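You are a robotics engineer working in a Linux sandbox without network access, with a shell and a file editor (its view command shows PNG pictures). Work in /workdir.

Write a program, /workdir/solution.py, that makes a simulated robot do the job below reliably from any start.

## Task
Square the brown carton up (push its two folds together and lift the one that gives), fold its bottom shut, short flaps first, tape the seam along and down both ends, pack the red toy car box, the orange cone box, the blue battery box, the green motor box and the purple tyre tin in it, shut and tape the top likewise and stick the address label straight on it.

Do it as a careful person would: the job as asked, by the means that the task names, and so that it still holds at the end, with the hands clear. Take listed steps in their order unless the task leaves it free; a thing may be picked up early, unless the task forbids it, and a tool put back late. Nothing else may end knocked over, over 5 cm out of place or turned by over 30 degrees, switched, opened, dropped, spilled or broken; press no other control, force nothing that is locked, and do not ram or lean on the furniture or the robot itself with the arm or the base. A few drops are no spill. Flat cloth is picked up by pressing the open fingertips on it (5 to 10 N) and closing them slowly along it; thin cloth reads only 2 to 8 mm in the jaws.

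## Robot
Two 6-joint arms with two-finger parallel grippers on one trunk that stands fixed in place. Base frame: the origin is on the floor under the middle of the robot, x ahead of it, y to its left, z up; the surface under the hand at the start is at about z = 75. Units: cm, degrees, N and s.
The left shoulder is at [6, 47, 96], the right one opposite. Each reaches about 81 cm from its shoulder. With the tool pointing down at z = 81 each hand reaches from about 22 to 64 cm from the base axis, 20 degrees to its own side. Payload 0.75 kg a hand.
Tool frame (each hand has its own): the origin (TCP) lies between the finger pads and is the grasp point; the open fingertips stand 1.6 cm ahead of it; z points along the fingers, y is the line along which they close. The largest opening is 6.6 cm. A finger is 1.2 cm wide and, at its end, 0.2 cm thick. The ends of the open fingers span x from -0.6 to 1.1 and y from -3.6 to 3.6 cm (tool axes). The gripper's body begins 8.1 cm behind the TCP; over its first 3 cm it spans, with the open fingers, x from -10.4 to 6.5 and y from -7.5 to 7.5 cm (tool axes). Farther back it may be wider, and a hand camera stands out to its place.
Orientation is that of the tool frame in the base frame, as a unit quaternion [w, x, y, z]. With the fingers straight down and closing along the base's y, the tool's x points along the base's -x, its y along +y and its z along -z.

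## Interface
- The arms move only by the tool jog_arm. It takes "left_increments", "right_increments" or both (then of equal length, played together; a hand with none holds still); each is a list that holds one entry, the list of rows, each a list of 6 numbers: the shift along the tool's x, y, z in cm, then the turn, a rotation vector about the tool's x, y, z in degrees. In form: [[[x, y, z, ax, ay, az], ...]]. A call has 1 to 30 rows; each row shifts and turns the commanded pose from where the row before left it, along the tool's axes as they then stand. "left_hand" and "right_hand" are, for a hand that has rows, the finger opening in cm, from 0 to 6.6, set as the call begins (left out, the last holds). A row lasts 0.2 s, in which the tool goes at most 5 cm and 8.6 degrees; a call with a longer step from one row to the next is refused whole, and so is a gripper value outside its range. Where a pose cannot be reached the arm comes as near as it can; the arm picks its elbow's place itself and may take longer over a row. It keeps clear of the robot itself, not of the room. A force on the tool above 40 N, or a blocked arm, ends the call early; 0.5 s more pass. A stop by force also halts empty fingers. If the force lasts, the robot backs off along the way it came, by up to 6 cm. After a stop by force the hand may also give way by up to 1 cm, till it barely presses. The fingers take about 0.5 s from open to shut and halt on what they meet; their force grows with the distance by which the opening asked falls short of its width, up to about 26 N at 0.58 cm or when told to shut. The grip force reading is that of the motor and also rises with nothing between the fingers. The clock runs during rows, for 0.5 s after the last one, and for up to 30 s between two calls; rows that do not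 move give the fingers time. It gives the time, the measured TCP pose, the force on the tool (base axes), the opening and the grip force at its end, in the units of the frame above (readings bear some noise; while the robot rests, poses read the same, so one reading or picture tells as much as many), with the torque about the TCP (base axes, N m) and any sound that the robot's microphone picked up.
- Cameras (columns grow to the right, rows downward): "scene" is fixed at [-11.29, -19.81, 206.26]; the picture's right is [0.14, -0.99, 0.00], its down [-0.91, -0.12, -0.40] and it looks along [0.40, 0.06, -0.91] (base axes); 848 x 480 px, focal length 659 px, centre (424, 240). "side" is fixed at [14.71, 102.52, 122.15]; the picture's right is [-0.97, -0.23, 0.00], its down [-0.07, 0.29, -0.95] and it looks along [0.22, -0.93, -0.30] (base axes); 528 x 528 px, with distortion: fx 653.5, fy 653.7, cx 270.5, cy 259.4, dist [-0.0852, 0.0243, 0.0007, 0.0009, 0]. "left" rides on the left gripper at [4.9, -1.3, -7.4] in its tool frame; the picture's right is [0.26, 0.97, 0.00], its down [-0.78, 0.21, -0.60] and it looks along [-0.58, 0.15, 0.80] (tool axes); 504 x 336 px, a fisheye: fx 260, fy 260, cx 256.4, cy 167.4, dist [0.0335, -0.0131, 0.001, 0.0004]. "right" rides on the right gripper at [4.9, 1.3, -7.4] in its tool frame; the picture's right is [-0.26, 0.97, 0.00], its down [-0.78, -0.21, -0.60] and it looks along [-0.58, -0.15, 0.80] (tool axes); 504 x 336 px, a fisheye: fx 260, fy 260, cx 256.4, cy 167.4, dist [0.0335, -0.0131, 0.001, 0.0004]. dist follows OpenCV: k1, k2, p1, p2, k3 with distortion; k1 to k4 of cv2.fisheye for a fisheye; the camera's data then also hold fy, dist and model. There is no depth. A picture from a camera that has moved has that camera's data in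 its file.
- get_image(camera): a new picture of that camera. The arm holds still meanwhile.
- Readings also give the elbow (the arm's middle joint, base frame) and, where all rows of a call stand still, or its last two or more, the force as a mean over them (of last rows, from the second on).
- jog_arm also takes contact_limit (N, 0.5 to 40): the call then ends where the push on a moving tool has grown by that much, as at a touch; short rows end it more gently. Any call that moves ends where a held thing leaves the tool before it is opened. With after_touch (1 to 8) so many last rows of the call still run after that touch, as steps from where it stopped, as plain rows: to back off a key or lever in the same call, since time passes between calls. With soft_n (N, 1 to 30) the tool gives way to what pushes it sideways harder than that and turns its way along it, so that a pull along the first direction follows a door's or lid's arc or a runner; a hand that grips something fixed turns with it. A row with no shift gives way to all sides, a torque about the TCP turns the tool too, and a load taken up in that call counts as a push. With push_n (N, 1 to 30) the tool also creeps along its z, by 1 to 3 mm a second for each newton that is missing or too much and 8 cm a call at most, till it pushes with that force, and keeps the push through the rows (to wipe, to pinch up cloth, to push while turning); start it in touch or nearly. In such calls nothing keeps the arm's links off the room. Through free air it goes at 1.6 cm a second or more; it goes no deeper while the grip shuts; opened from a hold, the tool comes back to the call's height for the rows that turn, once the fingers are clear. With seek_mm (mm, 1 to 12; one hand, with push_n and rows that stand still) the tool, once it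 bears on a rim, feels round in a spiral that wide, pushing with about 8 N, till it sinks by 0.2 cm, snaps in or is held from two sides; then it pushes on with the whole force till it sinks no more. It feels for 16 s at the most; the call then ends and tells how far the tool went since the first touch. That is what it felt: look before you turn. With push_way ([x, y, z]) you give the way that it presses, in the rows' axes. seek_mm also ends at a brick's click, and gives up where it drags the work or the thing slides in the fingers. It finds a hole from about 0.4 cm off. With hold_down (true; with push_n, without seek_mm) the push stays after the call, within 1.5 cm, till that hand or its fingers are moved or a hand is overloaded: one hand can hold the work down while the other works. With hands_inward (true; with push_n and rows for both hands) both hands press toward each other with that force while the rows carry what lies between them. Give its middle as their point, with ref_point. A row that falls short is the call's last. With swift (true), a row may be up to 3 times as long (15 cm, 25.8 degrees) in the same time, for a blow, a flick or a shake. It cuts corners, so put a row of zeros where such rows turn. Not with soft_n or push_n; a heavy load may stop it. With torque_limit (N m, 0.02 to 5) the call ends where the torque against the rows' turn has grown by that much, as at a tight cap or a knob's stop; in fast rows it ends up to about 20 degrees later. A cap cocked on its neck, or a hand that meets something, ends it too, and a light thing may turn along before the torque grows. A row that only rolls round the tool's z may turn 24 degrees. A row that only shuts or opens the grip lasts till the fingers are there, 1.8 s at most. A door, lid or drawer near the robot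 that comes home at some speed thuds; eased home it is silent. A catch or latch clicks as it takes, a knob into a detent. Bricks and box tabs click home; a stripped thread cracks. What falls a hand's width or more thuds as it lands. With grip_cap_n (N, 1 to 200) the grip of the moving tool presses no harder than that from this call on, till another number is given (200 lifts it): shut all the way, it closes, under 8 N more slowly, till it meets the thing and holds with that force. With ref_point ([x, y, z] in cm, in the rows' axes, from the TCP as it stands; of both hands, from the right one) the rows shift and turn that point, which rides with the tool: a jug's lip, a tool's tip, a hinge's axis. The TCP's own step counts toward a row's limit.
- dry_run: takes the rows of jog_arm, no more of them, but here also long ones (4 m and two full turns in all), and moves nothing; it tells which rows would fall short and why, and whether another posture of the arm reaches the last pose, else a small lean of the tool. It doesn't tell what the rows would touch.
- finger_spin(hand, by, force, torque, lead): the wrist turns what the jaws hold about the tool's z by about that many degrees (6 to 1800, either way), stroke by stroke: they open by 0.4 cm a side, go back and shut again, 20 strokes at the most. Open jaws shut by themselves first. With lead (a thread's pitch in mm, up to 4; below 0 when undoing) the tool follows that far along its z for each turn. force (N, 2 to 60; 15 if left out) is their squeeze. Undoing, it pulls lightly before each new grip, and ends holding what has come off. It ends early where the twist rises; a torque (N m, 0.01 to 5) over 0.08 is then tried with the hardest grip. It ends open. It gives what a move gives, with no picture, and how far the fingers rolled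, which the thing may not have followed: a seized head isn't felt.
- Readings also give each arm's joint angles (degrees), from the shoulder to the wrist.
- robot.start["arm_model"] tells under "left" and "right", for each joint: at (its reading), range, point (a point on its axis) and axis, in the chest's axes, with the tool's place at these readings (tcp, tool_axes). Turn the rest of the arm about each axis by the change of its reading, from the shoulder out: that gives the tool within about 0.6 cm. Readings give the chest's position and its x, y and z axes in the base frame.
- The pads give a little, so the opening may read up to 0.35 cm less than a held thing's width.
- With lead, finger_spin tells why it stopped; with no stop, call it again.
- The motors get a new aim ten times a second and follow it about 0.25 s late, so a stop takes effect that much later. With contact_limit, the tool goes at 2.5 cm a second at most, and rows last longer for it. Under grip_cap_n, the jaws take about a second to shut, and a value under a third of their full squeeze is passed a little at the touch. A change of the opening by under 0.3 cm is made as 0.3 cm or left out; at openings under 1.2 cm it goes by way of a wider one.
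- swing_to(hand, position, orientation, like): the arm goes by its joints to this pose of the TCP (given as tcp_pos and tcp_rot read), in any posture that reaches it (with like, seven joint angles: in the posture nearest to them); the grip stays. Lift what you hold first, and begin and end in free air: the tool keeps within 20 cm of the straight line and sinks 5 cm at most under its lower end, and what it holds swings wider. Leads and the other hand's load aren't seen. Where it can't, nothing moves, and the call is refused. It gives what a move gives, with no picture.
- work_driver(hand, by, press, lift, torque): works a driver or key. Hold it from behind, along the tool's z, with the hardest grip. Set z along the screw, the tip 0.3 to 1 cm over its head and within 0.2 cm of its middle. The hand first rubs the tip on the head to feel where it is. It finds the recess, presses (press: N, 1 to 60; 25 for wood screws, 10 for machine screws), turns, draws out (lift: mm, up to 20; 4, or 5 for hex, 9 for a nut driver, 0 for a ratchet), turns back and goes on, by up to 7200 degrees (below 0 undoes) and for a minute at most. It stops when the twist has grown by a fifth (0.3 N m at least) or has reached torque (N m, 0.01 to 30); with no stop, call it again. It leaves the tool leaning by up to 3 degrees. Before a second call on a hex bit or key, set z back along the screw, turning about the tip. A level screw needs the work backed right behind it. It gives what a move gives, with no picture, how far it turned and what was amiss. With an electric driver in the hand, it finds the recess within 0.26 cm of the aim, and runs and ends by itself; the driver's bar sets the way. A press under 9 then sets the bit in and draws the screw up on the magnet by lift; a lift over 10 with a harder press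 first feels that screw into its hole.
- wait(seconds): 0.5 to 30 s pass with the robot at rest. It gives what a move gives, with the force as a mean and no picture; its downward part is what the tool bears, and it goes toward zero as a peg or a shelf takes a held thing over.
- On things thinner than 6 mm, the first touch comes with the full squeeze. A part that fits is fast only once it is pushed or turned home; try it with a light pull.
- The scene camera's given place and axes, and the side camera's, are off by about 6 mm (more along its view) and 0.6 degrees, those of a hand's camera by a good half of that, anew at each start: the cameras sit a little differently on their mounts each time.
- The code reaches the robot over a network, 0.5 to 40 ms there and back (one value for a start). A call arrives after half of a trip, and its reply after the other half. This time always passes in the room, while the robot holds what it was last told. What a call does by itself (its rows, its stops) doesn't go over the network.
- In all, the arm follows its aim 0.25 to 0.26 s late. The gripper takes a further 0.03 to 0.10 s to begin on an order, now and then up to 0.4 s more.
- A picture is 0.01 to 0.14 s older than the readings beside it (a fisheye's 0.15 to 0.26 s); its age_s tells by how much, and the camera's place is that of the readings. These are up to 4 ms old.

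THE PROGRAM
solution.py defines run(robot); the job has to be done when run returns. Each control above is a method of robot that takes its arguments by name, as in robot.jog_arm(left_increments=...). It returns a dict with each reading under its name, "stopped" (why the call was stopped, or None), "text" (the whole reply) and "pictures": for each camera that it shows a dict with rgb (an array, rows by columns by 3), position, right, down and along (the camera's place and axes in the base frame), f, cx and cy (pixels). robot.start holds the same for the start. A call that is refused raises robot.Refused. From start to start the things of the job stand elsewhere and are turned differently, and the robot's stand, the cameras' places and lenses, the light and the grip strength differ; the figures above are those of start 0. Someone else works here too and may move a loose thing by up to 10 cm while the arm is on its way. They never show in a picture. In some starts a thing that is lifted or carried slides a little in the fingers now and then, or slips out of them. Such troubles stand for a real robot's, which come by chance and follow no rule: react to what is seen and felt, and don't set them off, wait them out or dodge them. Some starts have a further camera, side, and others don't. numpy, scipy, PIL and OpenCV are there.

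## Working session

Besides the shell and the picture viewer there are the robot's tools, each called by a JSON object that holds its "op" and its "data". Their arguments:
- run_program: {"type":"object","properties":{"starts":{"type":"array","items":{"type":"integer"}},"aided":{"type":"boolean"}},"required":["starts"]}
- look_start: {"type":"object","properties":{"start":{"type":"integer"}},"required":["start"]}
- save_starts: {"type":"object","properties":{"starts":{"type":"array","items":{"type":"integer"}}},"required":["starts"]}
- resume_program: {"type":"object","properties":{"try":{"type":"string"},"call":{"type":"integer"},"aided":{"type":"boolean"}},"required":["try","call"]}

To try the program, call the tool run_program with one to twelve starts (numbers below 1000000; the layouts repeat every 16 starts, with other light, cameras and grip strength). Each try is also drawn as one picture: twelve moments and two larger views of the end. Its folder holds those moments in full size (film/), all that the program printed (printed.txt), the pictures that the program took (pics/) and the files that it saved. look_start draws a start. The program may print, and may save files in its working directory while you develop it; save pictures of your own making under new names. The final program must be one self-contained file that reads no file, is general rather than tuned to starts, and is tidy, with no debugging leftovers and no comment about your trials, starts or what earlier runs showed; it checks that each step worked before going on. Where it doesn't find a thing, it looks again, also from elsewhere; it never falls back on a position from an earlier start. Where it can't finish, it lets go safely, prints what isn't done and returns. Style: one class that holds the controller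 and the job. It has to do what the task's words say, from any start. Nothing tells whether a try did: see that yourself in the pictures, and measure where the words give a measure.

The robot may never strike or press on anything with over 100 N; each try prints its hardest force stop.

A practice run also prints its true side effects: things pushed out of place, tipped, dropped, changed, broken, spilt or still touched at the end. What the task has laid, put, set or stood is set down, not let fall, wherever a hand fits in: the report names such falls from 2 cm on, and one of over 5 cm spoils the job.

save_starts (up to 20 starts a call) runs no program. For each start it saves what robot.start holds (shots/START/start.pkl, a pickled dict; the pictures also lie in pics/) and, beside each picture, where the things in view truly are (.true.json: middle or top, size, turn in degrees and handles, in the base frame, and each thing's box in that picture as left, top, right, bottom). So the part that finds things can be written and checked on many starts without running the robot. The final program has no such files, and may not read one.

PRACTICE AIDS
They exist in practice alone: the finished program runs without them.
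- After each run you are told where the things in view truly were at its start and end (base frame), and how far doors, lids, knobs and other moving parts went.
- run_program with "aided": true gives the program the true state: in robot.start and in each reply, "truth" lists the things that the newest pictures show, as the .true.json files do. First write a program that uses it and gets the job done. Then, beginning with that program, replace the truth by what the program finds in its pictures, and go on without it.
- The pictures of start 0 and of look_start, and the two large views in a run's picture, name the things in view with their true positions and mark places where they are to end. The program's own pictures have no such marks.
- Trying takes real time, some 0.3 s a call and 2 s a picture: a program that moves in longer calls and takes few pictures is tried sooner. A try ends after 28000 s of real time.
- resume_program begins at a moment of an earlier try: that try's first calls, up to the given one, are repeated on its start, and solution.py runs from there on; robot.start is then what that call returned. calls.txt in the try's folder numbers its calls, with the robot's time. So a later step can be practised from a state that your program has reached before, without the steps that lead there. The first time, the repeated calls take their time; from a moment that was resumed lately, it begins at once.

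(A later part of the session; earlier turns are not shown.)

```bash
cd /workdir; cat p/00_geo.py; cat p/20_move.py; cat p/x1.py; cat p/mock.py
```

```text
"""Squares a flat carton up, folds and tapes its bottom, packs it, shuts and tapes its top and labels it.

Lengths are in cm and angles in degrees. A pose is a pair of a position and a matrix whose columns are the axes.
"""
import cv2
import numpy as np
from scipy.optimize import least_squares
from scipy.spatial import cKDTree
from scipy.spatial.transform import Rotation

X, Y, Z = np.eye(3)
SIDE = {'left': 1, 'right': -1}
TABLE = 75.0


# ---------------------------------------------------------------- geometry

def vec(*values):
    return np.array(values, float)


def unit(v):
    return np.asarray(v, float) / np.linalg.norm(v)


def sin(angle):
    return np.sin(np.radians(angle))


def cos(angle):
    return np.cos(np.radians(angle))


def spin(vector):
    """The rotation that a rotation vector stands for."""
    return Rotation.from_rotvec(vector, degrees=True).as_matrix()


def turn(axis, angle):
    return spin(unit(axis) * angle)


def spin_of(axes):
    return Rotation.from_matrix(axes).as_rotvec(degrees=True)


def heading(v):
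    return np.degrees(np.arctan2(v[1], v[0]))


def frame(z, y):
    """Axes with this z, and with y as near to the given one as can be."""
    z = unit(z)
    x = unit(np.cross(y, z))
    return np.column_stack([x, np.cross(z, x), z])


def pointing(azimuth, dip, roll=0):
    """Tool axes that point along an azimuth and dip under the level; at roll 0 the hand's camera is underneath."""
    return turn(Z, azimuth) @ frame([cos(dip), 0, -sin(dip)], Y) @ turn(Z, roll)


def tip_at(point, axes, across=0.0):
    """The pose that puts the fingertips' middle, or a spot so far along the jaws' line, at the point."""
    return point - axes @ vec(0.25, across, 1.6), axes


def shifted(pose, by):
    return pose[0] + by, pose[1]


def blend(a, b, t):
    return a[0] + (b[0] - a[0]) * t, a[1] @ spin(spin_of(a[1].T @ b[1]) * t)


def block(low, high, pitch=1.5):
    """Points on the faces of a box."""
    lines = [np.linspace(a, b, int(np.ceil((b - a) / pitch)) + 1) for a, b in zip(low, high)]
    points = np.stack(np.meshgrid(*lines), -1).reshape(-1, 3)
    return points[(np.isclose(points, low) | np.isclose(points, high)).any(1)]


# ---------------------------------------------------------------- the arms

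LOWEST = vec(-175, -104, 8, -175, 4, -175)
HIGHEST = vec(175, 70, 178, 175, 126, 175)
FRICTION = vec(0.14, 0.60, 0.43, 0.14, 0.22, 0.18)      # lag of each joint behind its command
FRICTION_PER_LOAD = vec(0, 0.06, 0, 0.1, 0, 0)
SAG_PER_LOAD = vec(0, 0.2, 0.11, 0.48, 0.25, 0)
HAND = np.vstack([block((-0.6, -3.5, 0), (1.1, 3.5, 1.6)), block((-2.9, -6, -7.5), (2.9, 6, -4.5)),
                  block((-3.3, -7.5, -10), (3.3, 7.5, -7.8)), block((3.5, -2.9, -9), (6.4, 2.9, -6.8)),
                  block((-10.8, -2.2, -14), (-6, 2.2, -10)), block((-3, -3, -23), (3, 3, -10))])


def shoulder(hand):
    return vec(6, 47 * SIDE[hand], 96)


def links(hand, q):
    """The tool's pose at these joint angles, and each joint's point and axis."""
    sign, base = -SIDE[hand], shoulder(hand)
    out = vec(cos(sign * q[0]), sin(sign * q[0]), 0)
    across = vec(-out[1], out[0], 0)
    elbow = base + 30.59 * (out * sin(q[1] + 11.2) + Z * cos(q[1] + 11.2))
    fore = out * sin(q[1] + q[2]) + Z * cos(q[1] + q[2])
    wrist = elbow + 30 * fore
    bend = turn(fore, sign * q[3]) @ across
    z = turn(bend, q[4]) @ fore
    pose = wrist + 20 * z, frame(z, turn(z, sign * q[5]) @ bend)
    return (pose, np.array([base, base, elbow, wrist, wrist, wrist]),
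            np.array([sign * Z, across, across, sign * fore, bend, sign * z]))


def forward(hand, q):
    return links(hand, q)[0]


def inverse(hand, pose):
    """The joint angles that give this pose, or None where the wrist is too far off."""
    (point, axes), sign = pose, -SIDE[hand]
    z, y = axes[:, 2], axes[:, 1]
    reach = point - 20 * z - shoulder(hand)
    span = np.linalg.norm(reach)
    if not 5 < span < 60.5:
        return None
    out = unit(reach * (1, 1, 0))
    across = vec(-out[1], out[0], 0)
    upper = np.degrees(np.arctan2(reach @ out, reach[2]) - np.arccos((30.59 ** 2 + span ** 2 - 900) / (61.18 * span)))
    fore = (reach - 30.59 * (out * sin(upper) + Z * cos(upper))) / 30
    under = np.cross(across, fore)
    roll = heading((z @ under, z @ across))
    bend = across * cos(roll) - under * sin(roll)
    return vec(sign * heading(out), upper - 11.2, heading((fore[2], fore @ out)) % 360 - upper + 11.2, sign * roll,
               np.degrees(np.arccos(np.clip(z @ fore, -1, 1))), sign * heading((bend @ y, np.cross(bend, y) @ z)))


def leeway(hand, pose):
    """How far the nearest joint is from its limit at this pose; negative where the pose is out of reach."""
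    q = inverse(hand, pose)
    return -99.0 if q is None else min((q - LOWEST).min(), (HIGHEST - q).min())


def lead(hand, q, way):
    """What the joints' commands must be ahead by to make up for friction and for the arm's weight."""
    (point, axes), points, pins = links(hand, q)
    load = np.zeros(6)
    for middle, mass, count in (((points[1] + points[2]) / 2, 0.9, 2), ((points[2] + points[3]) / 2, 0.8, 3),
                                (point - 10 * axes[:, 2], 0.9, 6)):
        load[:count] += (np.cross(middle - points[:count], -0.0981 * mass * Z) * pins[:count]).sum(1)
    return (FRICTION + FRICTION_PER_LOAD * np.abs(load)) * way - SAG_PER_LOAD * load


def arm_points(hand, q):
    """Points on the hand, and points along the middle of the links."""
    (point, axes), joints, _ = links(hand, q)
    return HAND @ axes.T + point, np.vstack([np.linspace(joints[1], joints[2], 12), np.linspace(joints[2], joints[3], 12)])


# ---------------------------------------------------------------- cameras

def pixel(camera, points):
    """Where points fall in a camera's picture."""
    local = (np.asarray(points, float) - camera['position']) @ camera['axes']
    k = camera.get('dist')
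    if camera.get('model') == 'fisheye':
        radius = np.hypot(local[..., 0], local[..., 1]) + 1e-9
        angle = np.arctan2(radius, local[..., 2])
        bent = angle * (1 + k[0] * angle ** 2 + k[1] * angle ** 4 + k[2] * angle ** 6 + k[3] * angle ** 8)
        flat = local[..., :2] * (np.where(angle < 1.4, bent, 9) / radius)[..., None]
    else:
        flat = local[..., :2] / np.maximum(local[..., 2:], 1)
        if k is not None:
            square = (flat ** 2).sum(-1, keepdims=True)
            flat = flat * (1 + k[0] * square + k[1] * square ** 2)
    return flat * (camera['f'], camera.get('fy', camera['f'])) + (camera['cx'], camera['cy'])


def nudged(camera, error):
    """The camera moved by three lengths and turned by three angles, along and about its own axes."""
    return {**camera, 'position': camera['position'] + camera['axes'] @ error[:3],
            'axes': camera['axes'] @ spin(error[3:])}


def grid(middle, axes, half, scale):
    """Points on a rectangle, scale to a cm: columns run along the first axis, rows along the second."""
    a, b = np.meshgrid(*[np.arange(-round(h * scale), round(h * scale) + 1) / scale for h in half])
    return middle + a[..., None] * axes[:, 0] + b[..., None] * axes[:, 1]


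def sample(camera, points, image=None):
    """The picture's colours, or those of an image like it, at a grid of points."""
    at = pixel(camera, points).astype('float32')
    return cv2.remap(camera['rgb'] if image is None else image, at[..., 0], at[..., 1], cv2.INTER_LINEAR)


class Packer:
    """Controls the robot and does the job."""

    def __init__(self, robot):
        self.robot, self.last = robot, robot.start
        self.offset = {hand: np.zeros(6) for hand in SIDE}       # true joint angles less their readings
        self.camera_error = {name: np.zeros(6) for name in ('scene', *SIDE)}
        self.way = {hand: np.zeros(6) for hand in SIDE}          # the way in which each joint last went
        self.aim, self.sent, self.mount = {}, {}, {}
        self.load = {hand: np.zeros((0, 3)) for hand in SIDE}    # points on what a hand holds, in its axes
        self.blocks = {'platform': (vec(-12, 0, 83.3), np.eye(3), (29.5, 62))}    # top's middle, axes, half sizes
        for hand in SIDE:
            point, axes = self.aim[hand] = self.pose(hand)
            seen = robot.start['pictures'][hand]
            self.mount[hand] = (axes.T @ (seen['position'] - point),
                                axes.T @ np.column_stack([seen['right'], seen['down'], seen['along']]))
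            self.rebase(hand)

    # ------------------------------------------------------------ moving

    def reading(self, hand):
        return np.delete(np.array(self.last[hand + '_joint angles'], float), 2)

    def pose(self, hand):
        return forward(hand, self.reading(hand) + self.offset[hand])

    def lag(self, hand):
        """How far the hand is from where it was sent."""
        return self.pose(hand)[0] - self.aim[hand][0]

    def opening(self, hand):
        return self.last[hand + '_opening']

    def rebase(self, hand):
        """Takes the hand to be free, so that the next move makes up for what it is off by."""
        q = self.reading(hand)
        self.sent[hand] = forward(hand, q + lead(hand, q, self.way[hand]))

    def plan(self, hand, poses):
        """For each pose the joints' ways and the command that gets the hand there."""
        steps, before, way = [], inverse(hand, self.aim[hand]), self.way[hand]
        for pose in poses:
            q = inverse(hand, pose)
            if q is None or np.abs(q - before).max() > 90 or min((q - LOWEST).min(), (HIGHEST - q).min()) < 0:
                raise RuntimeError(f'the {hand} hand cannot reach {np.round(pose[0])}')
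            way, before = np.clip(way + (q - before) / 0.1, -1, 1), q
            q = q - self.offset[hand]
            steps.append((pose, way, forward(hand, q + lead(hand, q, way))))
        return steps

    def go(self, left=None, right=None, step=3.0, angle=7.0, touching=(), **options):
        """Moves the hands together along straight lines through their poses; tells whether nothing stopped them.

        Hands that are touching something keep their command, and so go on pressing.
        """
        routes = {hand: route if isinstance(route, list) else [route]
                  for hand, route in (('left', left), ('right', right)) if route is not None}
        tracks = {hand: [self.aim[hand]] for hand in routes}
        for index in range(max(map(len, routes.values()))):
            legs = {hand: (tracks[hand][-1], route[min(index, len(route) - 1)]) for hand, route in routes.items()}
            count = 1 + int(max(max(np.linalg.norm(b[0] - a[0]) / step, np.linalg.norm(spin_of(a[1].T @ b[1])) / angle)
                                for a, b in legs.values()) - 1e-6)
            for hand, (a, b) in legs.items():
                tracks[hand] += [blend(a, b, (i + 1) / count) for i in range(count)]
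        plans = {hand: self.plan(hand, track[1:]) for hand, track in tracks.items()}
        rows = {hand: [] for hand in plans}
        for steps in zip(*plans.values()):
            legs = {hand: (self.sent[hand], command) for hand, (_, _, command) in zip(plans, steps)}
            count = 1 + int(max(max(np.linalg.norm(b[0] - a[0]) / 4.9, np.linalg.norm(spin_of(a[1].T @ b[1])) / 8.5)
                                for a, b in legs.values()))
            if len(next(iter(rows.values()))) + count > 30 and not self.send(rows, options):
                return False
            for hand, state in zip(plans, steps):
                poses = [blend(*legs[hand], i / count) for i in range(count + 1)]
                rows[hand] += [np.r_[a[1].T @ (b[0] - a[0]), spin_of(a[1].T @ b[1])].tolist() for a, b in zip(poses, poses[1:])]
                self.aim[hand], self.way[hand], self.sent[hand] = state
        if not self.send(rows, options):
            return False
        for hand in plans:
            if hand not in touching:
                self.rebase(hand)
        return True

    def send(self, rows, options):
        """Plays the rows and empties them."""
        self.last = self.robot.jog_arm(**{hand + '_increments': [list(rows[hand])] for hand in rows}, **options)
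        stopped = self.last['stopped'] or any(np.linalg.norm(self.lag(hand)) > 9 for hand in rows)
        for hand in rows:
            rows[hand].clear()
            if stopped:
                self.aim[hand] = self.pose(hand)
                self.rebase(hand)
        return not stopped

    def move(self, left=None, right=None, **options):
        """Like go, for moves that nothing should stop."""
        if not self.go(left, right, **options):
            raise RuntimeError('an arm was stopped on its way')

    def grip(self, hand, opening, rows=4, **options):
        self.move(**{hand: [self.aim[hand]] * rows, hand + '_hand': opening}, **options)

    def touch(self, hand, way, most, limit=5):
        """Feels along a way; tells whether the hand met something."""
        return not self.go(**{hand: shifted(self.aim[hand], most * unit(way))}, step=0.3, contact_limit=limit)

    def deficit(self, hand, pose):
        """How much higher the hand and its load would have to be to pass clear over everything."""
        points = np.vstack([HAND, self.load[hand]]) @ pose[1].T + pose[0]
        most = TABLE - points[:, 2].min()
        for top, axes, half in self.blocks.values():
            local = (points - top) @ axes
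            over = (np.abs(local[:, :2]) < np.add(half, 1.5)).all(1)
            if over.any():
                most = max(most, -local[over, 2].min())
        return most + 2

    def route(self, hand, goal):
        """Poses that take the hand to the goal by its joints, raised where something is in the way."""
        if leeway(hand, goal) < 0:
            raise RuntimeError(f'the {hand} hand cannot reach {np.round(goal[0])}')
        start = self.aim[hand]
        ends = [shifted(pose, max(0, self.deficit(hand, pose)) * Z) for pose in (start, goal)]
        a, b = [inverse(hand, high if leeway(hand, high) > 0 else low) for high, low in zip(ends, (start, goal))]
        fine = [forward(hand, q) for q in np.linspace(a, b, 40)]
        cost = np.cumsum([0] + [max(np.linalg.norm(v[0] - u[0]) / 4.0, np.linalg.norm(spin_of(u[1].T @ v[1])) / 7.0,
                                    np.abs(b - a).max() / 39 / 10.0) for u, v in zip(fine, fine[1:])])
        share = np.interp(np.linspace(0, cost[-1], int(cost[-1]) + 2), cost, np.linspace(0, 1, 40))
        poses = [forward(hand, a + (b - a) * t) for t in share]
        need = np.maximum([self.deficit(hand, pose) for pose in poses], 0)
        index = np.arange(len(need))
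        lift = np.maximum((need - 1.5 * np.abs(index - index[:, None])).max(1), 0)
        return [shifted(pose, up * Z) for pose, up in zip(poses, lift)] + [goal]

    def travel(self, left=None, right=None, **options):
        """Takes hands through free air to poses that can be come down on."""
        goals = {'left': left, 'right': right}
        self.move(**{hand: self.route(hand, goal) for hand, goal in goals.items() if goal is not None},
                  step=4.5, angle=8.0, **options)

    def park(self, *hands):
        """Draws the hands, or both, back over the robot's own platform, out of the scene camera's view."""
        self.travel(**{hand: (vec(6, 20 * SIDE[hand], 104), pointing(-90 * SIDE[hand], 80)) for hand in hands or SIDE})

    # ------------------------------------------------------------ taking pictures

    def look(self, name):
        """A new picture, with the camera's true place."""
        if name in SIDE:
            self.last = self.robot.wait(seconds=0.5)
        seen = dict(self.robot.get_image(camera=name)['pictures'][name], name=name)
        seen['told'] = np.array(seen['position'], float), np.column_stack([seen['right'], seen['down'], seen['along']])
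        seen['readings'] = {hand: self.reading(hand) for hand in SIDE}
        return self.placed(seen, self.offset, self.camera_error)

    def placed(self, seen, offset, camera_error):
        """The picture with the place that its camera has, given these errors of the joints and the cameras."""
        name, (point, axes) = seen['name'], seen['told']
        if name in SIDE:
            tool, tool_axes = forward(name, seen['readings'][name] + offset[name])
            point, axes = tool + tool_axes @ self.mount[name][0], tool_axes @ self.mount[name][1]
        return nudged({**seen, 'position': point, 'axes': axes}, camera_error[name])

    def viewpoint(self, hand, target, axes, distance):
        """The pose with these axes in which the hand's camera sees the target beyond the fingers."""
        return target - axes @ (distance * unit([-0.4, 0.1 * SIDE[hand], 0.91]) + self.mount[hand][0]), axes

    def collect(self, T):
        import pickle
        self.blocks['things'] = (vec(45, 0, 83), np.eye(3), (30, 70))
        self.park(); pics = [self.look('scene')]
        tray, carton = vec(*T['green motor box']['centre']), vec(*T['brown carton']['centre'])
        tray = np.mean([T[n]['centre'] for n in T if n.endswith((' box', 'tin'))], 0)
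        for hand, share, views in (('left', .3, ((0, 40, -120), (-60, 60, 0), (-120, 40, -120), (30, 40, 120), (-90, 40, 120), (0, 60, -60))),
                                   ('right', .75, ((60, 60, 0), (90, 60, -60), (0, 40, 120), (-30, 60, -120), (120, 40, 120), (90, 40, -120)))):
            G = tray + (carton - tray) * share
            for v in views:
                pose = self.viewpoint(hand, G, pointing(*v), 32)
                if leeway(hand, pose) < 4: print('skip', hand, v); continue
                self.travel(**{hand: pose}); pics.append(self.look(hand))
                if np.linalg.norm(self.lag(hand)) > .8: print(hand, v, self.lag(hand).round(1))
            self.park(hand)
        pickle.dump((pics, self.mount, T), open('calib.pkl', 'wb'))


def run(robot):
    T = {t['name']: t for t in robot.start['truth']}
    if 'brown carton' not in T: T['brown carton'] = T['brown carton left wall']
    Packer(robot).collect(T)
import pickle, sys, os
class Robot:
    """ideal kinematics, no world"""
    def __init__(s, start, g):
        s.g = g; s.start = pickle.load(open(f'/workdir/shots/{start}/start.pkl', 'rb')); s.t = 0; s.rows = 0
        import json, glob
        s.start['truth'] = list({t['name']: t for f in glob.glob(f'/workdir/shots/{start}/pics/*.true.json') for t in json.load(open(f))['things']}.values())
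        s.q = {h: g['np'].delete(g['vec'](*s.start[h + '_joint angles']), 2) for h in g['SIDE']}
        s.c = {h: g['forward'](h, s.q[h] + g['lead'](h, s.q[h], 0)) for h in s.q}; s.o = {h: 6.6 for h in s.q}; s.near = 99; s.w = {h: 0 for h in s.q}
    def read(s):
        r = dict(t=s.t, stopped=None, text='')
        for h in s.q: r.update({h + '_force': [0, 0, 0], h + '_torque': [0, 0, 0], h + '_opening': s.o[h], h + '_joint angles': s.g['np'].insert(s.q[h], 2, 0)})
        return r
    def jog_arm(s, **k):
        g = s.g; np = g['np']; n = max(len(k.get(h + '_increments', [[]])[0]) for h in s.q); assert 1 <= n <= 30
        for i in range(n):
            for h in s.q:
                if h + '_increments' not in k: continue
                r = np.array(k[h + '_increments'][0][i]); assert np.linalg.norm(r[:3]) <= 5 and np.linalg.norm(r[3:]) <= 8.6
                p, R = s.c[h]; s.c[h] = (p + R @ r[:3], R @ g['spin'](r[3:])); q = g['inverse'](h, s.c[h])
                if q is not None:
                    s.w[h] = np.clip(s.w[h] + (q - g['lead'](h, q, s.w[h]) - s.q[h]) / .1, -1, 1); s.q[h] = q - g['lead'](h, q, s.w[h])
            if i % 2 == 0 or i == n - 1:
                a, b = [g['arm_points'](h, s.q[h]) for h in s.q]
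                d = min(g['cKDTree'](a[0]).query(b[0])[0].min(), g['cKDTree'](a[0]).query(b[1])[0].min() - 3.5, g['cKDTree'](b[0]).query(a[1])[0].min() - 3.5)
                if d < s.near: s.near, s.near_t = d, s.t
        for h in s.q: s.o[h] = k.get(h + '_hand', s.o[h])
        s.t += .2 * n + .5; r = s.read(); r['stopped'] = 'touch' if 'contact_limit' in k else None; return r
    def get_image(s, camera): return dict(pictures={camera: s.start['pictures'][camera]})
    def wait(s, seconds): s.t += seconds; return s.read()
if __name__ == '__main__':
    os.chdir('/tmp'); g = {'MOCK': 1}; exec(open('/workdir/solution.py').read(), g)
    for st in map(int, sys.argv[1:] or range(16)):
        r = Robot(st, g)
        try: g['run'](r)
        except RuntimeError as e: print('   FAIL', e)
        print(st, 't', round(r.t), 'arms', round(r.near, 1), 'at', round(r.near_t))
```

```bash
cd /workdir; cat dev/core.py dev/turnlib.py dev/flaplib.py; cat s/lay.py; python s/lay.py
```

```text
# ---- lag-compensated motion ------------------------------------------------------------
RUB = A(.14, .60, .43, .14, .22, .18); RUB_LOAD = A(0, .06, 0, .1, 0, 0); SAG = A(0, .2, .11, .48, .25, 0)
def lead(h, q, way):
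    p, R, P, U = forward(h, q); g = np.zeros(6)
    for c, m, k in (((P[1] + P[2]) / 2, .9, 2), ((P[2] + P[3]) / 2, .8, 3), (p - 10 * R[:, 2], .9, 6)):
        g[:k] += (np.cross(c - P[:k], -.0981 * m * Z) * U[:k]).sum(1)
    return (RUB + RUB_LOAD * np.abs(g)) * way - SAG * g
def near(h, p, R, q):
    r = [joints(h, p, R, f) for f in (False, True)]
    if r[0] is None: return None
    return min((a[0] + 360 * np.round((q - a[0]) / 360) for a in r), key=lambda a: np.abs(a - q).sum())
def between(a, b, t):
    return a[0] + (b[0] - a[0]) * t, a[1] @ Rot.from_rotvec(Rot.from_matrix(a[1].T @ b[1]).as_rotvec() * t).as_matrix()
class Bot(Dev):
    def __init__(s, robot):
        s.robot = robot; s.last = robot.start; s.n = 0; s.log = {}
        s.way = {h: np.zeros(6) for h in SIDE}; s.aim = {h: s.pose(h) for h in SIDE}; s.qa = {h: s.q(h) for h in SIDE}; s.cmd = {}; s.mem = {}
        for h in SIDE: s.rebase(h)
        if robot.start['t'] > 0 and 'FROM' in globals():
            import glob
            log = pickle.load(open(glob.glob(f'/workdir/runs/{FROM}*/cmd.pkl')[0], 'rb'))
            s.log = {t - 1000: v for t, v in log.items() if v['n'] <= CALL}; st = pickle.loads(pickle.dumps(s.log[max(s.log)]))
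            if isinstance(st, dict): s.__dict__.update(st)
            else: s.n = st[0]
            s.n = globals().get('CALL', s.n)
    def save(s):
        import copy
        s.log[s.last['t']] = copy.deepcopy({k: getattr(s, k) for k in ('n', 'way', 'aim', 'qa', 'cmd', 'mem')}); s.log[s.last['t']]['read'] = {k: v for k, v in s.last.items() if k not in ('pictures', 'truth', 'arm_model')}; s.dump()
    def dump(s):
        if 'MOCK' not in globals(): pickle.dump(s.log, open('cmd.pkl', 'wb'))
    def to(s, h, pose, o=None):
        t = [between(s.aim[h], pose, k / 20) for k in range(1, 21)]
        if trace(h, t, s.qa[h])[0] < 3: s.swing(h, *pose)
        s.go(**{h: pose, h[0] + 'o': o})
    def rebase(s, h):
        q = s.q(h); s.cmd[h] = forward(h, q + lead(h, q, s.way[h]))[:2]; s.qa[h] = q
    def err(s, h): return s.pose(h)[0] - s.aim[h][0]
    def report(s, h, dt=0):
        p, R = s.pose(h); q, S = s.aim[h]
        print(f"#{s.n} {h[0]} p={p.round(1)} e={(p - q).round(1)} r={rv(R @ S.T).round().astype(int)} F={np.array(s.last[h + '_force']).round().astype(int)} o={s.last[h + '_opening']:.1f} j={s.q(h).round().astype(int)}", s.last.get('sound', ''))
    def go(s, left=None, right=None, step=3.0, ang=7.0, lo=None, ro=None, quiet=True, touch='', **kw):
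        ways = {h: (w if isinstance(w, list) else [w]) for h, w in (('left', left), ('right', right)) if w is not None}
        tracks = {h: [] for h in ways}; at = {h: s.aim[h] for h in ways}
        for i in range(max(len(w) for w in ways.values())):
            to = {h: w[min(i, len(w) - 1)] for h, w in ways.items()}
            n = max(max(1, int(np.ceil(max(np.linalg.norm(to[h][0] - at[h][0]) / step, np.linalg.norm(rv(to[h][1] @ at[h][1].T)) / ang) - 1e-6))) for h in ways)
            for h in ways: tracks[h] += [between(at[h], to[h], k / n) for k in range(1, n + 1)]
            at = to
        plan = {}
        for h, t in tracks.items():
            m, q = trace(h, t, s.qa[h])
            if m < 1: print('   LIMIT', h, round(m), q.round()); raise SystemExit
            q, way, plan[h] = s.qa[h], s.way[h], []
            for pose in t:
                r = near(h, *pose, q); way = np.clip(way + (r - q) / .1, -1, 1); q = r
                plan[h].append((pose, q, way, forward(h, q + lead(h, q, way))[:2]))
        n = len(t); a = 0
        while a < n:
            rows = {h: [] for h in plan}; cur = dict(s.cmd)
            while a < n:
                k = max(int(max(np.linalg.norm(plan[h][a][3][0] - cur[h][0]) / 4.9, np.linalg.norm(rv(plan[h][a][3][1] @ cur[h][1].T)) / 8.5)) + 1 for h in plan)
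                if len(rows[h]) + k > 30: break
                for h in plan:
                    p, R = first = cur[h]
                    for i in range(1, k + 1):
                        q, S = between(first, plan[h][a][3], i / k); rows[h].append([float(v) for v in np.r_[R.T @ (q - p), rv(R.T @ S)]]); p, R = q, S
                    cur[h] = (p, R)
                a += 1
            args = dict(kw)
            for h in plan:
                args[h + '_increments'] = [rows[h]]; s.aim[h], s.qa[h], s.way[h], s.cmd[h] = plan[h][a - 1]
                o = lo if h == 'left' else ro
                if o is not None: args[h + '_hand'] = o
            s.last = s.robot.jog_arm(**args); s.n += 1
            if not quiet:
                for h in plan: s.report(h)
            if s.last['stopped']:
                if 'contact_limit' not in kw: print('   STOP', s.n, s.last['stopped'][:75])
                for h in plan: s.aim[h] = s.pose(h); s.rebase(h)
                s.save(); return False
            if any(np.linalg.norm(s.err(h)) > 7 for h in plan): print('   SHORT', [l for l in s.last['text'].split('\n') if not l.startswith(('left_', 'right_', 'chest'))], s.aim); raise SystemExit
        for h in plan:
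            if h[0] not in touch: s.rebase(h)
        s.save(); return True
    def swing(s, h, p, R, flip=False):
        q = joints(h, p, R, flip)[0]; q0 = s.q(h)
        s.last = s.robot.swing_to(hand=h, position=[float(v) for v in p], orientation=[float(v) for v in np.roll(Rot.from_matrix(R).as_quat(), 1)], like=[float(v) for v in np.insert(q, 2, 0)])
        s.n += 1; s.aim[h] = s.cmd[h] = (p, R); s.way[h] = np.sign(q - q0); s.qa[h] = s.q(h); s.save()
    def tr(s, cam='scene'):
        s.pic(cam); T = {t['name']: t for t in s.seen.get('truth', [])}
        s.T = T; c = T.get('brown carton')
        if s.log: s.log[max(s.log)]['T'] = T; s.dump()
        if not getattr(s, 'hush', 0): print(f'   [{s.n}]', c and (c['centre'], c.get('yaw'), c.get('tilt')), ' '.join(sorted(f"{n.split()[2][0]}{n.split()[3][0]}={t['now']:.0f}" for n, t in T.items() if 'now' in t and abs(t['now']) > 1 and n[13:] not in ('back wall', 'left wall'))), [n for n in T if 'tape' in n and 'gun' not in n] or '')
        return T
    def stand(s, C, K, cam='side'):
        """true centre on the table and axes (x along the seam) of the standing carton, nearest to the expected ones"""
        if 'MOCK' in globals(): return C, K
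        T = s.tr(cam); c = T.get('brown carton') or s.tr('scene')['brown carton']; a = rv(K)[2]; b = c['yaw']; K = turn(Z, a + (b - a + 90) % 180 - 90)
        return min((A(*c['centre'][:2], 75) + K @ A(k * .1, k * 7.67, 0) for k in (1, -1)), key=lambda p: np.linalg.norm(p - C)), K
    def feel(s, h, way, most, limit=5, step=.3):
        """goes along way till it touches; gives how far that was"""
        p, R = s.aim[h]; hit = not s.go(**{h: (p + most * unit(way), R)}, step=step, contact_limit=limit)
        d = (s.pose(h)[0] - p) @ unit(way); print(f'   feel {h[0]} #{s.n} hit={hit} at {d:.2f}', s.pose(h)[0], s.F(h)); return d
def grip(h, C, K, lam, beta, o, half=11.35, off=(0, 0)):
    """fingertips on an end wall; lam: finger line from v toward n; beta: lean about that line"""
    u, v, n = K.T; l = v * np.cos(np.radians(lam)) + n * np.sin(np.radians(lam)); s = SIDE[h]
    m = v * np.sin(np.radians(lam)) - n * np.cos(np.radians(lam))
    z = s * u * np.cos(np.radians(beta)) + m * np.sin(np.radians(beta))
    R = axes(z, y=s * l * FLIP[h])
    return tipped(C - s * u * (half + .6 * abs(np.sin(np.radians(beta)))) + off[0] * v + off[1] * n, R)
FLIP = {'left': -1, 'right': -1}
LIE = np.column_stack([-Y, X, Z])
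def rise(K): return 11.35 * abs(K[2, 0]) + 12.75 * abs(K[2, 1]) + 7.85 * abs(K[2, 2])
def holder(C, K, zh, u, z):
    """right hand over both short flaps; u, z: the upper fingertip"""
    R = K @ turn(X, 11) @ turn(Y, -23) @ turn(Z, -90) @ DOWN
    return tipped(C + K @ A(u, -2.0, zh + z), R, 6.6, 1)
def flank(h, C, K, zh, f, u, press=.5, over=2.2, az=0):
    """the finger flanks on the edge of a long flap at angle f"""
    s = SIDE[h]; r = np.radians(f); el = np.interp(f, [10, 50, 65, 90], [0, 20, 20, 38]); R = aim(-90 * s + az, el)
    edge = A(u, s * (7.7 - 7.7 * np.sin(r)), zh + .45 + 7.7 * np.cos(r) - press)
    return (C + K @ (edge - R @ A(.75 + .375 * over, 0, 1.6 - over)), K @ R)
def edge(h, C, K, zh, f, u, dz=0, az=15, over=2.2):
    """a spot of the finger flanks on the edge of a long flap at angle f"""
    s = SIDE[h]; r = np.radians(f); R = aim(-s * (90 - az), np.interp(f, [15, 45, 70], [0, 15, 22]))
    e = A(u, s * (7.7 - 7.7 * np.sin(r)), zh + .45 + 7.7 * np.cos(r) + .17 * np.sin(r) + dz)
    return (C + K @ (e - R @ A(.85 + .33 * over, 0, 1.6 - over)), K @ R)
def pinch(h, C, K, zh, f, u=-9.8, r=5.8, el=-3):
    """the jaws on the near end of a long flap at angle f"""
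    s = SIDE[h]; T = turn(X, s * f)
    return (C + K @ (A(u, s * 7.67, zh + .4) + r * T @ Z), K @ T @ aim(-s * 6 * np.sin(np.radians(f)), el))
def arc(h, C, K, zh, f, u=0, dz=0, over=2.0, el=15, az=75):
    """a spot of the finger flanks on the edge of a long flap at angle f; small camera up"""
    s = SIDE[h]; r = np.radians(f); R = aim(-s * az, el, 180)
    e = A(u, s * (7.7 - 7.7 * np.sin(r)), zh + .45 + 7.7 * np.cos(r) + .17 * np.sin(r) + dz)
    return (C + K @ (e - R @ A(-.35 - .42 * over, 0, 1.6 - over)), K @ R)
def gun(P, K, psi, gam, L=27.0, da=0):
    """the hand that puts the roller's middle at P, the gun leaning by psi toward the robot"""
    G = K @ turn(Y, -psi); h, b, a = -G[:, 2], G[:, 0], -G[:, 1]; g = np.radians(gam)
    return (P - L * h - da * a, axes(h * np.cos(g) - a * np.sin(g), y=b))
def gripped(d, cam='side', C=None, K=None):
    """roller's middle and gun axes (h, b, a) in the tool frame, from the truth"""
    p, R = d.pose('right')
    if 'MOCK' in globals(): g = np.radians(80); h = A(-np.sin(g), 0, np.cos(g)); return 25.5 * h - 2.3 * Y, np.column_stack([h, Y, np.cross(h, Y)])
    d.hush = 1; t = d.tr(cam)['red tape gun']; d.hush = 0; c = A(*t['handles'][0]); w = A(*t['centre']) - c; a = unit(np.cross(w, R[:, 1])); h = turn(a, -11.3) @ unit(w); b = np.cross(a, h)
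    P = c + 23.3 * h - 2.7 * b; print('      roller', (P if C is None else (P - C) @ K - A(0, 0, 18.1)).round(1), 'lean', round(np.degrees(np.arcsin(h[0]))), round(np.degrees(np.arcsin(h[1]))), 'ty', d.last['right_torque'][1], 'ez', d.err('right')[2].round(1), d.last.get('sound') or '')
    return R.T @ (P - p), R.T @ np.column_stack([h, b, a])
import json,glob
for i in range(16):
    T={}
    for f in sorted(glob.glob(f'shots/{i}/pics/*.true.json')):
        for t in json.load(open(f))['things']: T.setdefault(t['name'],t)
    g=lambda n:(lambda t:f"({t['centre'][0]:.0f},{t['centre'][1]:.0f},{t.get('yaw',0):.0f})" if t and 'centre' in t else str(t and t.get('top')))(T.get(n))
    print(i,'S' if glob.glob(f'shots/{i}/pics/*side.png') else '-','C',g('brown carton'),'tray',g('grey order tray'),'lab',g('address label'),*[n[:3]+g(n) for n in ('red toy car box','orange cone box','blue battery box','green motor box','purple tyre tin')])
print({n:{k:v for k,v in t.items() if k not in('name','box')} for n,t in T.items() if 'flap' not in n})
print([ (n,t) for n,t in T.items() if 'flap' in n][:2])
0 S C (42,-19,-86) tray (40,10,-90) lab (62,3,-94) red(33,14,-90) ora(40,15,-90) blu(47,12,-90) gre(41,4,-90) pur(33,3,-90)
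1 S C (44,-7,-79) tray None lab (65,18,-93) red(38,29,-90) ora(45,30,-90) blu(52,26,-90) gre(46,18,-90) pur(38,18,-90)
2 S C (38,-4,-80) tray (34,24,-90) lab (54,17,-90) red(28,29,-90) ora(35,30,-90) blu(42,26,-90) gre(36,18,-90) pur(28,18,-90)
3 S C (38,-6,-101) tray (40,20,-90) lab (59,13,-83) red(33,24,-90) ora(40,25,-90) blu(47,22,-90) gre(41,14,-90) pur(33,13,-90)
4 S C (38,-2,-79) tray (36,26,-179) lab (62,13,-97) red(41,33,-179) ora(42,25,-179) blu(38,18,-179) gre(30,24,-179) pur(30,32,-179)
5 S C (46,-14,-85) tray (44,14,-90) lab (63,7,-91) red(38,19,-90) ora(45,20,-90) blu(52,16,-90) gre(46,8,-90) pur(38,8,-90)
6 S C (43,-11,-114) tray None lab (58,14,-91) red(33,24,-90) ora(40,25,-90) blu(47,22,-90) gre(41,14,-90) pur(33,13,-90)
7 S C (43,-3,-74) tray (39,24,-9) lab (61,18,-97) red(33,18,-9) ora(34,25,-9) blu(38,31,-9) gre(45,24,-9) pur(44,16,-9)
8 S C (38,-4,-58) tray (34,24,-90) lab (57,18,-97) red(28,29,-90) ora(35,30,-90) blu(42,26,-90) gre(36,18,-90) pur(28,18,-90)
9 S C (51,-7,-90) tray (46,18,88) lab (64,12,-90) red(53,13,88) ora(45,13,88) blu(38,16,88) gre(45,24,88) pur(53,24,88)
10 S C None tray (44,19,-179) lab (62,8,-93) red(49,26,-179) ora(50,18,-179) blu(46,11,-179) gre(38,17,-179) pur(38,25,-179)
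11 S C (41,-3,-92) tray (34,24,-90) lab (54,18,-86) red(28,29,-90) ora(35,30,-90) blu(42,26,-90) gre(36,18,-90) pur(28,18,-90)
12 S C None tray (50,20,-90) lab (68,13,-85) red(43,24,-90) ora(50,25,-90) blu(57,22,-90) gre(51,14,-90) pur(43,13,-90)
13 S C (40,-11,-84) tray (40,20,-90) lab (61,12,-89) red(33,24,-90) ora(40,25,-90) blu(47,22,-90) gre(41,14,-90) pur(33,13,-90)
14 S C (41,-11,-90) tray (40,20,-90) lab (59,14,-93) red(33,24,-90) ora(40,25,-90) blu(47,22,-90) gre(41,14,-90) pur(33,13,-90)
15 S C (43,-22,-112) tray (38,11,96) lab (58,2,-87) red(45,7,96) ora(38,6,96) blu(30,8,96) gre(35,17,96) pur(43,18,96)
{'brown carton': {'centre': [43.4, -22.5, 75.2], 'size': [22.0, 10.1, 0.4], 'yaw': -112.0, 'tilt': 0, 'foot_top_z': [75.0, 75.3]}, 'red toy car box': {'centre': [44.9, 7.0, 77.2], 'size': [8.5, 4.0, 3.6], 'yaw': 96.0, 'tilt': 0, 'foot_top_z': [75.4, 79.0]}, 'brown carton inside': {'top': [39.2, -20.9, 82.8], 'size': [20.8, 13.8], 'yaw': -112.0}, 'orange cone box': {'centre': [37.6, 5.8, 77.0], 'size': [7.0, 4.2, 3.2], 'yaw': 96.0, 'tilt': 0, 'foot_top_z': [75.4, 78.6]}, 'blue battery box': {'centre': [30.4, 8.2, 77.2], 'size': [6.0, 3.1, 3.6], 'yaw': 96.0, 'tilt': 0, 'foot_top_z': [75.4, 79.0]}, 'green motor box': {'centre': [35.3, 16.8, 76.9], 'size': [5.0, 3.6, 3.0], 'yaw': 96.0, 'tilt': 0, 'foot_top_z': [75.4, 78.4]}, 'purple tyre tin': {'centre': [43.3, 18.1, 77.2], 'size': [4.9, 4.9, 3.6], 'yaw': 96.0, 'tilt': 0, 'foot_top_z': [75.4, 79.0]}, 'address label': {'centre': [57.7, 2.5, 82.5], 'size': [7.6, 11.4, 0.0], 'yaw': -87.0, 'tilt': 0, 'foot_top_z': [82.4, 82.6]}, 'brown carton left wall': {'centre': [44.7, -19.3, 75.8], 'moves': 'turns', 'axis': [-0.93, 0.37, 0.0], 'pivot': [41.9, -26.2, 75.9], 'now': 2.0, 'shut_open': [90.0, 0.0]}, 'grey order tray': {'centre':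 [37.6, 11.0, 75.6], 'size': [24.0, 23.0, 1.2], 'yaw': 96.0, 'tilt': 0, 'foot_top_z': [75.0, 76.2]}, 'brown carton back wall': {'centre': [37.8, -36.5, 76.1], 'moves': 'turns', 'axis': [-0.93, 0.37, 0.0], 'pivot': [33.8, -46.7, 75.9], 'now': 178.0, 'shut_open': [90.0, 0.0]}}
[('brown carton left bottom flap', {'name': 'brown carton left bottom flap', 'centre': [36.8, -16.1, 75.8], 'handles': [[33.1, -17.2, 75.9]], 'moves': 'turns', 'axis': [-0.37, -0.93, 0.03], 'pivot': [40.3, -17.5, 75.8], 'now': 0.0, 'shut_open': [90.0, 0.0], 'box': [27, -37, 149, 95]}), ('brown carton front bottom flap', {'name': 'brown carton front bottom flap', 'centre': [35.1, -19.2, 75.2], 'handles': [[33.7, -14.8, 75.2]], 'moves': 'turns', 'axis': [0.37, 0.93, 0.0], 'pivot': [38.7, -20.7, 75.2], 'now': 0.0, 'shut_open': [90.0, 0.0], 'box': [-5, -72, 161, 100]})]
```

```bash
cd /workdir; cat dev/cam.py dev/m; cat s/cal2.py; cat shots/0/pics/*scene.true.json | head -c 5000
```

```text
import json, numpy as np, cv2
class Cam:
    def __init__(s, d):
        s.p = np.array(d['position'], float); s.R = np.column_stack([d['right'], d['down'], d['along']]).astype(float)
        s.f = np.array([d['f'], d.get('fy', d['f'])], float); s.c = np.array([d['cx'], d['cy']], float)
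        s.k = np.array(d['dist'], float) if 'dist' in d else None; s.model = d.get('model'); s.rgb = d.get('rgb')
    @classmethod
    def load(cls, png):
        d = json.load(open(png[:-4] + '.json')); d['rgb'] = cv2.imread(png)[:, :, ::-1].copy(); return cls(d)
    def pix(s, P):
        q = (np.asarray(P, float) - s.p) @ s.R
        if s.model == 'fisheye':
            r = np.hypot(q[..., 0], q[..., 1]) + 1e-9; t = np.arctan2(r, q[..., 2]); k = s.k
            u = q[..., :2] * (t * (1 + k[0]*t**2 + k[1]*t**4 + k[2]*t**6 + k[3]*t**8) / r)[..., None]
        else:
            u = q[..., :2] / q[..., 2:]
            if s.k is not None:
                k = s.k; x, y = u[..., 0], u[..., 1]; r2 = x*x + y*y; g = 1 + k[0]*r2 + k[1]*r2**2 + k[4]*r2**3
                u = np.stack([x*g + 2*k[2]*x*y + k[3]*(r2 + 2*x*x), y*g + k[2]*(r2 + 2*y*y) + 2*k[3]*x*y], -1)
        return u * s.f + s.c
    def ray(s, uv):
        u = (np.asarray(uv, float) - s.c) / s.f
        if s.model == 'fisheye':
            r = np.linalg.norm(u, axis=-1) + 1e-9; t = r.copy(); k = s.k
            for _ in range(8): t = r / (1 + k[0]*t**2 + k[1]*t**4 + k[2]*t**6 + k[3]*t**8)
            q = np.concatenate([u * (np.sin(t) / r)[..., None], np.cos(t)[..., None]], -1)
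        else:
            if s.k is not None:
                sh = u.shape; u = cv2.undistortPoints(u.reshape(-1, 1, 2), np.eye(3), s.k).reshape(sh)
            q = np.concatenate([u, np.ones(u.shape[:-1] + (1,))], -1); q /= np.linalg.norm(q, axis=-1, keepdims=True)
        return q @ s.R.T
    def at(s, uv, z):
        d = s.ray(uv); return s.p + d * ((z - s.p[2]) / d[..., 2])[..., None]
    def ortho(s, z, x0, x1, y0, y1, k):
        xs = np.arange(x1, x0, -1 / k); ys = np.arange(y1, y0, -1 / k)
        P = np.stack([*np.meshgrid(xs, ys, indexing='ij'), np.full((len(xs), len(ys)), z)], -1)
        u = s.pix(P).astype('float32')
        return cv2.remap(s.rgb, u[..., 0], u[..., 1], cv2.INTER_CUBIC)
def grid(im, x0, x1, y0, y1, k, step=5):
    im = im.copy()
    for x in np.arange(np.ceil(x0 / step) * step, x1, step):
        r = int((x1 - x) * k); im[r:r+1, ::4] = (0, 255, 255); cv2.putText(im, f'{x:g}', (2, r), 0, .4, (255, 255, 0))
    for y in np.arange(np.ceil(y0 / step) * step, y1, step):
        c = int((y1 - y) * k); im[::4, c:c+1] = (0, 255, 255); cv2.putText(im, f'{y:g}', (c, 12), 0, .4, (255, 255, 0))
    return im
def bright(im):
    g = im.astype(float) / 255; return (np.clip(g / max(np.percentile(g, 99), .3), 0, 1) ** .75 * 255).astype('uint8')
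def save(f, im): cv2.imwrite(f, im[:, :, ::-1])
#!/usr/bin/env python3
"""m [-r RUNPREFIX] [-o out] cols width cam/i,j,k[/x0,y0,x1,y1] ...   (cam: scene side left right film or a glob of saved files; index 'a' = all, 'i:j' slice; start pictures left out)"""
import sys, cv2, numpy as np, os, glob
a = sys.argv[1:]; run = ''; out = '/workdir/v/a.png'
while a[0].startswith('-'):
    if a[0] == '-r': run = a[1]
    if a[0] == '-o': out = '/workdir/v/' + a[1] + '.png'
    a = a[2:]
run = sorted(glob.glob(f'/workdir/runs/{run}*'))[-1]
cols, w = int(a[0]), int(a[1]); ims = []
if os.path.exists(out): os.remove(out)
for spec in a[2:]:
    cam, *r = spec.split('/')
    if cam == 'film': fs = sorted(glob.glob(f'{run}/film/*.png'))
    elif cam in ('scene', 'side', 'left', 'right'): fs = [f for f in sorted(glob.glob(f'{run}/pics/*_{cam}.png'), key=lambda f: int(os.path.basename(f).split('_')[0])) if '/000_' not in f]
    else: fs = sorted(glob.glob(f'{run}/{cam}.png') + glob.glob(f'{run}/{cam}.jpg'))
    sel = []
    for i in (r[0] if r else 'a').split(','):
        if i == 'a': sel += fs
        elif ':' in i: sel += fs[slice(*[int(v) if v else None for v in i.split(':')])]
        elif -len(fs) <= int(i) < len(fs): sel.append(fs[int(i)])
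    for f in sel:
        im = cv2.imread(f)
        if len(r) > 1:
            x0, y0, x1, y1 = map(int, r[1].split(',')); im = im[y0:y1, x0:x1]
        g = im.astype(float) / 255
        im = (np.clip(g / max(np.percentile(g, 99), .3), 0, 1) ** 0.75 * 255).astype('uint8')
        im = cv2.resize(im, (w, round(im.shape[0] * w / im.shape[1])), interpolation=cv2.INTER_CUBIC if w > im.shape[1] else cv2.INTER_AREA)
        cv2.putText(im, os.path.basename(f)[:-4], (4, 14), 0, .5, (0, 255, 255), 1)
        ims.append(im)
rows = []
for i in range(0, len(ims), cols):
    r = ims[i:i + cols]; h = max(m.shape[0] for m in r)
    r = np.hstack([np.pad(m, ((0, h - m.shape[0]), (0, 0), (0, 0))) for m in r]); rows.append(np.pad(r, ((0, 0), (0, cols * w - r.shape[1]), (0, 0))))
cv2.imwrite(out, np.vstack(rows)); print(run, len(ims), np.vstack(rows).shape)
__name__='x'
src=open('/workdir/s/cal1.py').read(); exec(src[:src.index('D={}')]); import os,json
def patch(c,P,Kz,hs,k):
    i,j=np.meshgrid(np.arange(-hs[0],hs[0]+1e-6,1/k),np.arange(-hs[1],hs[1]+1e-6,1/k)); u=c.pix(P+i[...,None]*Kz[:,0]+j[...,None]*Kz[:,1]).astype('float32')
    return cv2.remap(c.rgb,u[...,0],u[...,1],cv2.INTER_LINEAR).astype('float32')
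def moved(cam,x):
    c=copy.copy(cam); c.p=cam.p+x[:3]; c.R=Rot.from_rotvec(np.radians(x[3:])).as_matrix()@cam.R; return c
def register(cam,marks,k=6):
    x=np.zeros(6)
    for rad in (4,1.5,.8):
        c=moved(cam,x); obs=[]
        for P,Kz,hs,ref in marks:
            u=c.pix(P); dist=np.linalg.norm(P-c.p)
            if not(8<u[0]<496 and 8<u[1]<328) or dist>65: continue
            m=cv2.matchTemplate(patch(c,P,Kz,(hs[0]+rad,hs[1]+rad),k),cv2.GaussianBlur(ref,(0,0),max(.3,dist/260*k*.5)),cv2.TM_CCOEFF_NORMED)
            _,v,_,(a,b)=cv2.minMaxLoc(m)
            if v<.78 or min(a,b)<1 or a>m.shape[1]-2 or b>m.shape[0]-2: continue
            da=(m[b,a-1]-m[b,a+1])/(2*(m[b,a-1]-2*m[b,a]+m[b,a+1])); db=(m[b-1,a]-m[b+1,a])/(2*(m[b-1,a]-2*m[b,a]+m[b+1,a]))
            n=int(np.floor(2*rad*k+1e-6))
            obs.append((P,c.pix(P+((a+da)/k-rad)*Kz[:,0]+((b+db)/k-rad)*Kz[:,1])))
        if len(obs)<6: return None
        P=np.array([o[0] for o in obs]); U=np.array([o[1] for o in obs])
        r=least_squares(lambda x:np.r_[(moved(cam,x).pix(P)-U).ravel(),x[:3]*.2],x,loss='cauchy',f_scale=2 if rad>2 else .7); x=r.x
    return moved(cam,x),np.median(np.abs(r.fun)),np.sqrt(np.diag(np.linalg.inv(r.jac.T@r.jac)))*.5,len(obs)
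D={}
for st in (0,4,9):
  L=pickle.load(open(f'runs/063_start{st}/calib.pkl','rb'))
  fs=[f for f in sorted(glob.glob(f'runs/063_start{st}/pics/*.png'),key=lambda f:int(os.path.basename(f).split('_')[0])) if '/000_' not in f]
  sc=Cam.load(fs[0]); TT=json.load(open(f'shots/{st}/pics/000_scene.true.json'))['things']
  c,res,sd=fit(sc,TT,848,480); print(st,'scene',c.p-sc.p,rv(c.R@sc.R.T),res,sd); sc=c
  T={t['name']:t for _,r in L for t in r['truth']}; marks=[]
  def add(t,o,z,hs):
      Kz=turn(Z,t['yaw']); P=A(*t['centre'][:2],z)+Kz@A(*o,0); marks.append((P,Kz,hs,patch(sc,P,Kz,hs,6)))
  for n in ('red toy car box','orange cone box','blue battery box','green motor box'): t=T[n]; add(t,(0,0),t['foot_top_z'][1],np.round(np.array(t['size'][:2])/2*3-.5)/3)
  for o in (-3,3): add(T['address label'],(0,o),82.5,(3.5,2.5))
  for a in (-1,1):
    for b in (-1,1): add(T['grey order tray'],(11.5*a,11*b),75.8,(2,2)); 
    for o,z in (((-11,12.7*a),75.5),((26,12.7*a),75.9),((4,12*a),76.1),((4,5*a),76.1)): add(T['brown carton'],o,z,(2,2))
  log=pickle.load(open(f'runs/063_start{st}/cmd.pkl','rb')); reads=[log[t]['read'] for t in sorted(log)][1:]; reads=reads[:26]+reads[27:53]
  for (h,r),f,rd in zip(L[1:],fs[1:],reads):
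    r={**rd,**r}
    cam=Cam.load(f); o=register(cam,marks)
    if not o or o[2].max()>1.0: continue
    c,res,sd,n=o
    p,R=A(*r[h+'_tcp_pos']),quat(r[h+'_tcp_rot']); q=np.delete(A(*r[h+'_joint angles']),2)
    Rt=c.R@cam.R.T@R; pt=c.p-Rt@R.T@(cam.p-p)
    D.setdefault((st,h),[]).append(dict(q=q,p=p,R=R,pt=pt,Rt=Rt,way=r['way'],sd=sd,res=res))
    if st==0 and len(D[st,h])<11: print(h[0],q.round().astype(int),'dp',(pt-p).round(1),'dr',rv(Rt@R.T).round(1),'tool',rv(R.T@Rt).round(1),round(res,2),sd.max().round(2),n,(forward(h,q)[0]-p).round(2),(R.T@(cam.p-p)).round(2))
pickle.dump(D,open('s/cal.pkl','wb')); print({k:len(v) for k,v in D.items()})
{"time_s": 0.0, "things": [{"name": "brown carton", "centre": [42.5, -19.2, 75.2], "size": [22.0, 10.1, 0.4], "yaw": -86.0, "tilt": 0, "foot_top_z": [75.0, 75.3]}, {"name": "red toy car box", "centre": [32.7, 14.3, 77.2], "size": [8.5, 4.0, 3.6], "yaw": -90.0, "tilt": 0, "foot_top_z": [75.4, 79.0], "box": [270, 260, 316, 289]}, {"name": "brown carton inside", "top": [38.1, -19.5, 82.8], "size": [20.8, 13.8], "yaw": -86.0}, {"name": "orange cone box", "centre": [40.1, 14.7, 77.0], "size": [7.0, 4.2, 3.2], "yaw": -90.0, "tilt": 0, "foot_top_z": [75.4, 78.6], "box": [280, 229, 318, 256]}, {"name": "blue battery box", "centre": [47.0, 11.5, 77.2], "size": [6.0, 3.1, 3.6], "yaw": -90.0, "tilt": 0, "foot_top_z": [75.4, 79.0], "box": [305, 205, 336, 227]}, {"name": "green motor box", "centre": [41.1, 3.5, 76.9], "size": [5.0, 3.6, 3.0], "yaw": -90.0, "tilt": 0, "foot_top_z": [75.4, 78.4], "box": [338, 234, 365, 257]}, {"name": "purple tyre tin", "centre": [33.1, 3.1, 77.2], "size": [4.9, 4.9, 3.6], "yaw": -90.0, "tilt": 0, "foot_top_z": [75.4, 79.0], "box": [334, 266, 359, 293]}, {"name": "address label", "centre": [62.0, 3.2, 82.5], "size":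 [7.6, 11.4, 0.0], "yaw": -94.0, "tilt": 0, "foot_top_z": [82.4, 82.6], "box": [344, 124, 390, 174]}, {"name": "brown carton left bottom flap", "centre": [33.8, -16.3, 75.8], "handles": [[31.0, -19.0, 75.9]], "moves": "turns", "axis": [0.08, -1.0, 0.03], "pivot": [37.6, -16.0, 75.8], "now": 0.0, "shut_open": [90.0, 0.0], "box": [403, 272, 474, 310]}, {"name": "brown carton left wall", "centre": [42.2, -15.7, 75.8], "moves": "turns", "axis": [-1.0, -0.08, 0.0], "pivot": [42.8, -23.2, 75.9], "now": 2.0, "shut_open": [90.0, 0.0], "box": [404, 232, 476, 276]}, {"name": "brown carton front bottom flap", "centre": [33.6, -19.9, 75.2], "handles": [[30.4, -16.5, 75.2]], "moves": "turns", "axis": [-0.08, 1.0, 0.0], "pivot": [37.5, -19.6, 75.2], "now": 0.0, "shut_open": [90.0, 0.0], "box": [403, 278, 506, 315]}, {"name": "brown carton left top flap", "centre": [50.7, -15.0, 75.8], "handles": [[53.7, -14.8, 75.8]], "moves": "turns", "axis": [-0.08, 1.0, -0.03], "pivot": [46.9, -15.3, 75.8], "now": 0.0, "shut_open": [90.0, 0.0], "box": [409, 205, 474, 235]}, {"name": "brown carton front top flap", "centre": [51.4, -18.5, 75.2], "handles": [[54.3, -18.3, 75.2]], "moves": "turns", "axis": [0.08, -1.0, 0.0], "pivot": [47.6, -18.8, 75.2], "now": 0.0, "shut_open": [90.0, 0.0]}, {"name": "brown carton back wall", "centre": [43.7, -34.1, 76.1], "moves": "turns", "axis": [-1.0, -0.08, 0.0], "pivot": [44.5, -45.1, 75.9], "now": 178.0, "shut_open": [90.0, 0.0], "box": [474, 233, 580, 280]}, {"name": "brown carton back bottom flap", "centre": [34.8, -34.8, 76.1], "handles": [[32.1, -38.6, 76.1]], "moves": "turns", "axis": [0.08, -1.0, 0.0], "pivot": [38.6, -34.5, 76.1], "now": 0.0, "shut_open": [90.0, 0.0], "box": [476, 277, 579, 317]}, {"name": "grey order tray", "centre": [39.5, 9.5, 75.6],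 "size": [24.0, 23.0, 1.2], "yaw": -90.0, "tilt": 0, "foot_top_z": [75.0, 76.2], "box": [257, 201, 386, 308]}]}
```

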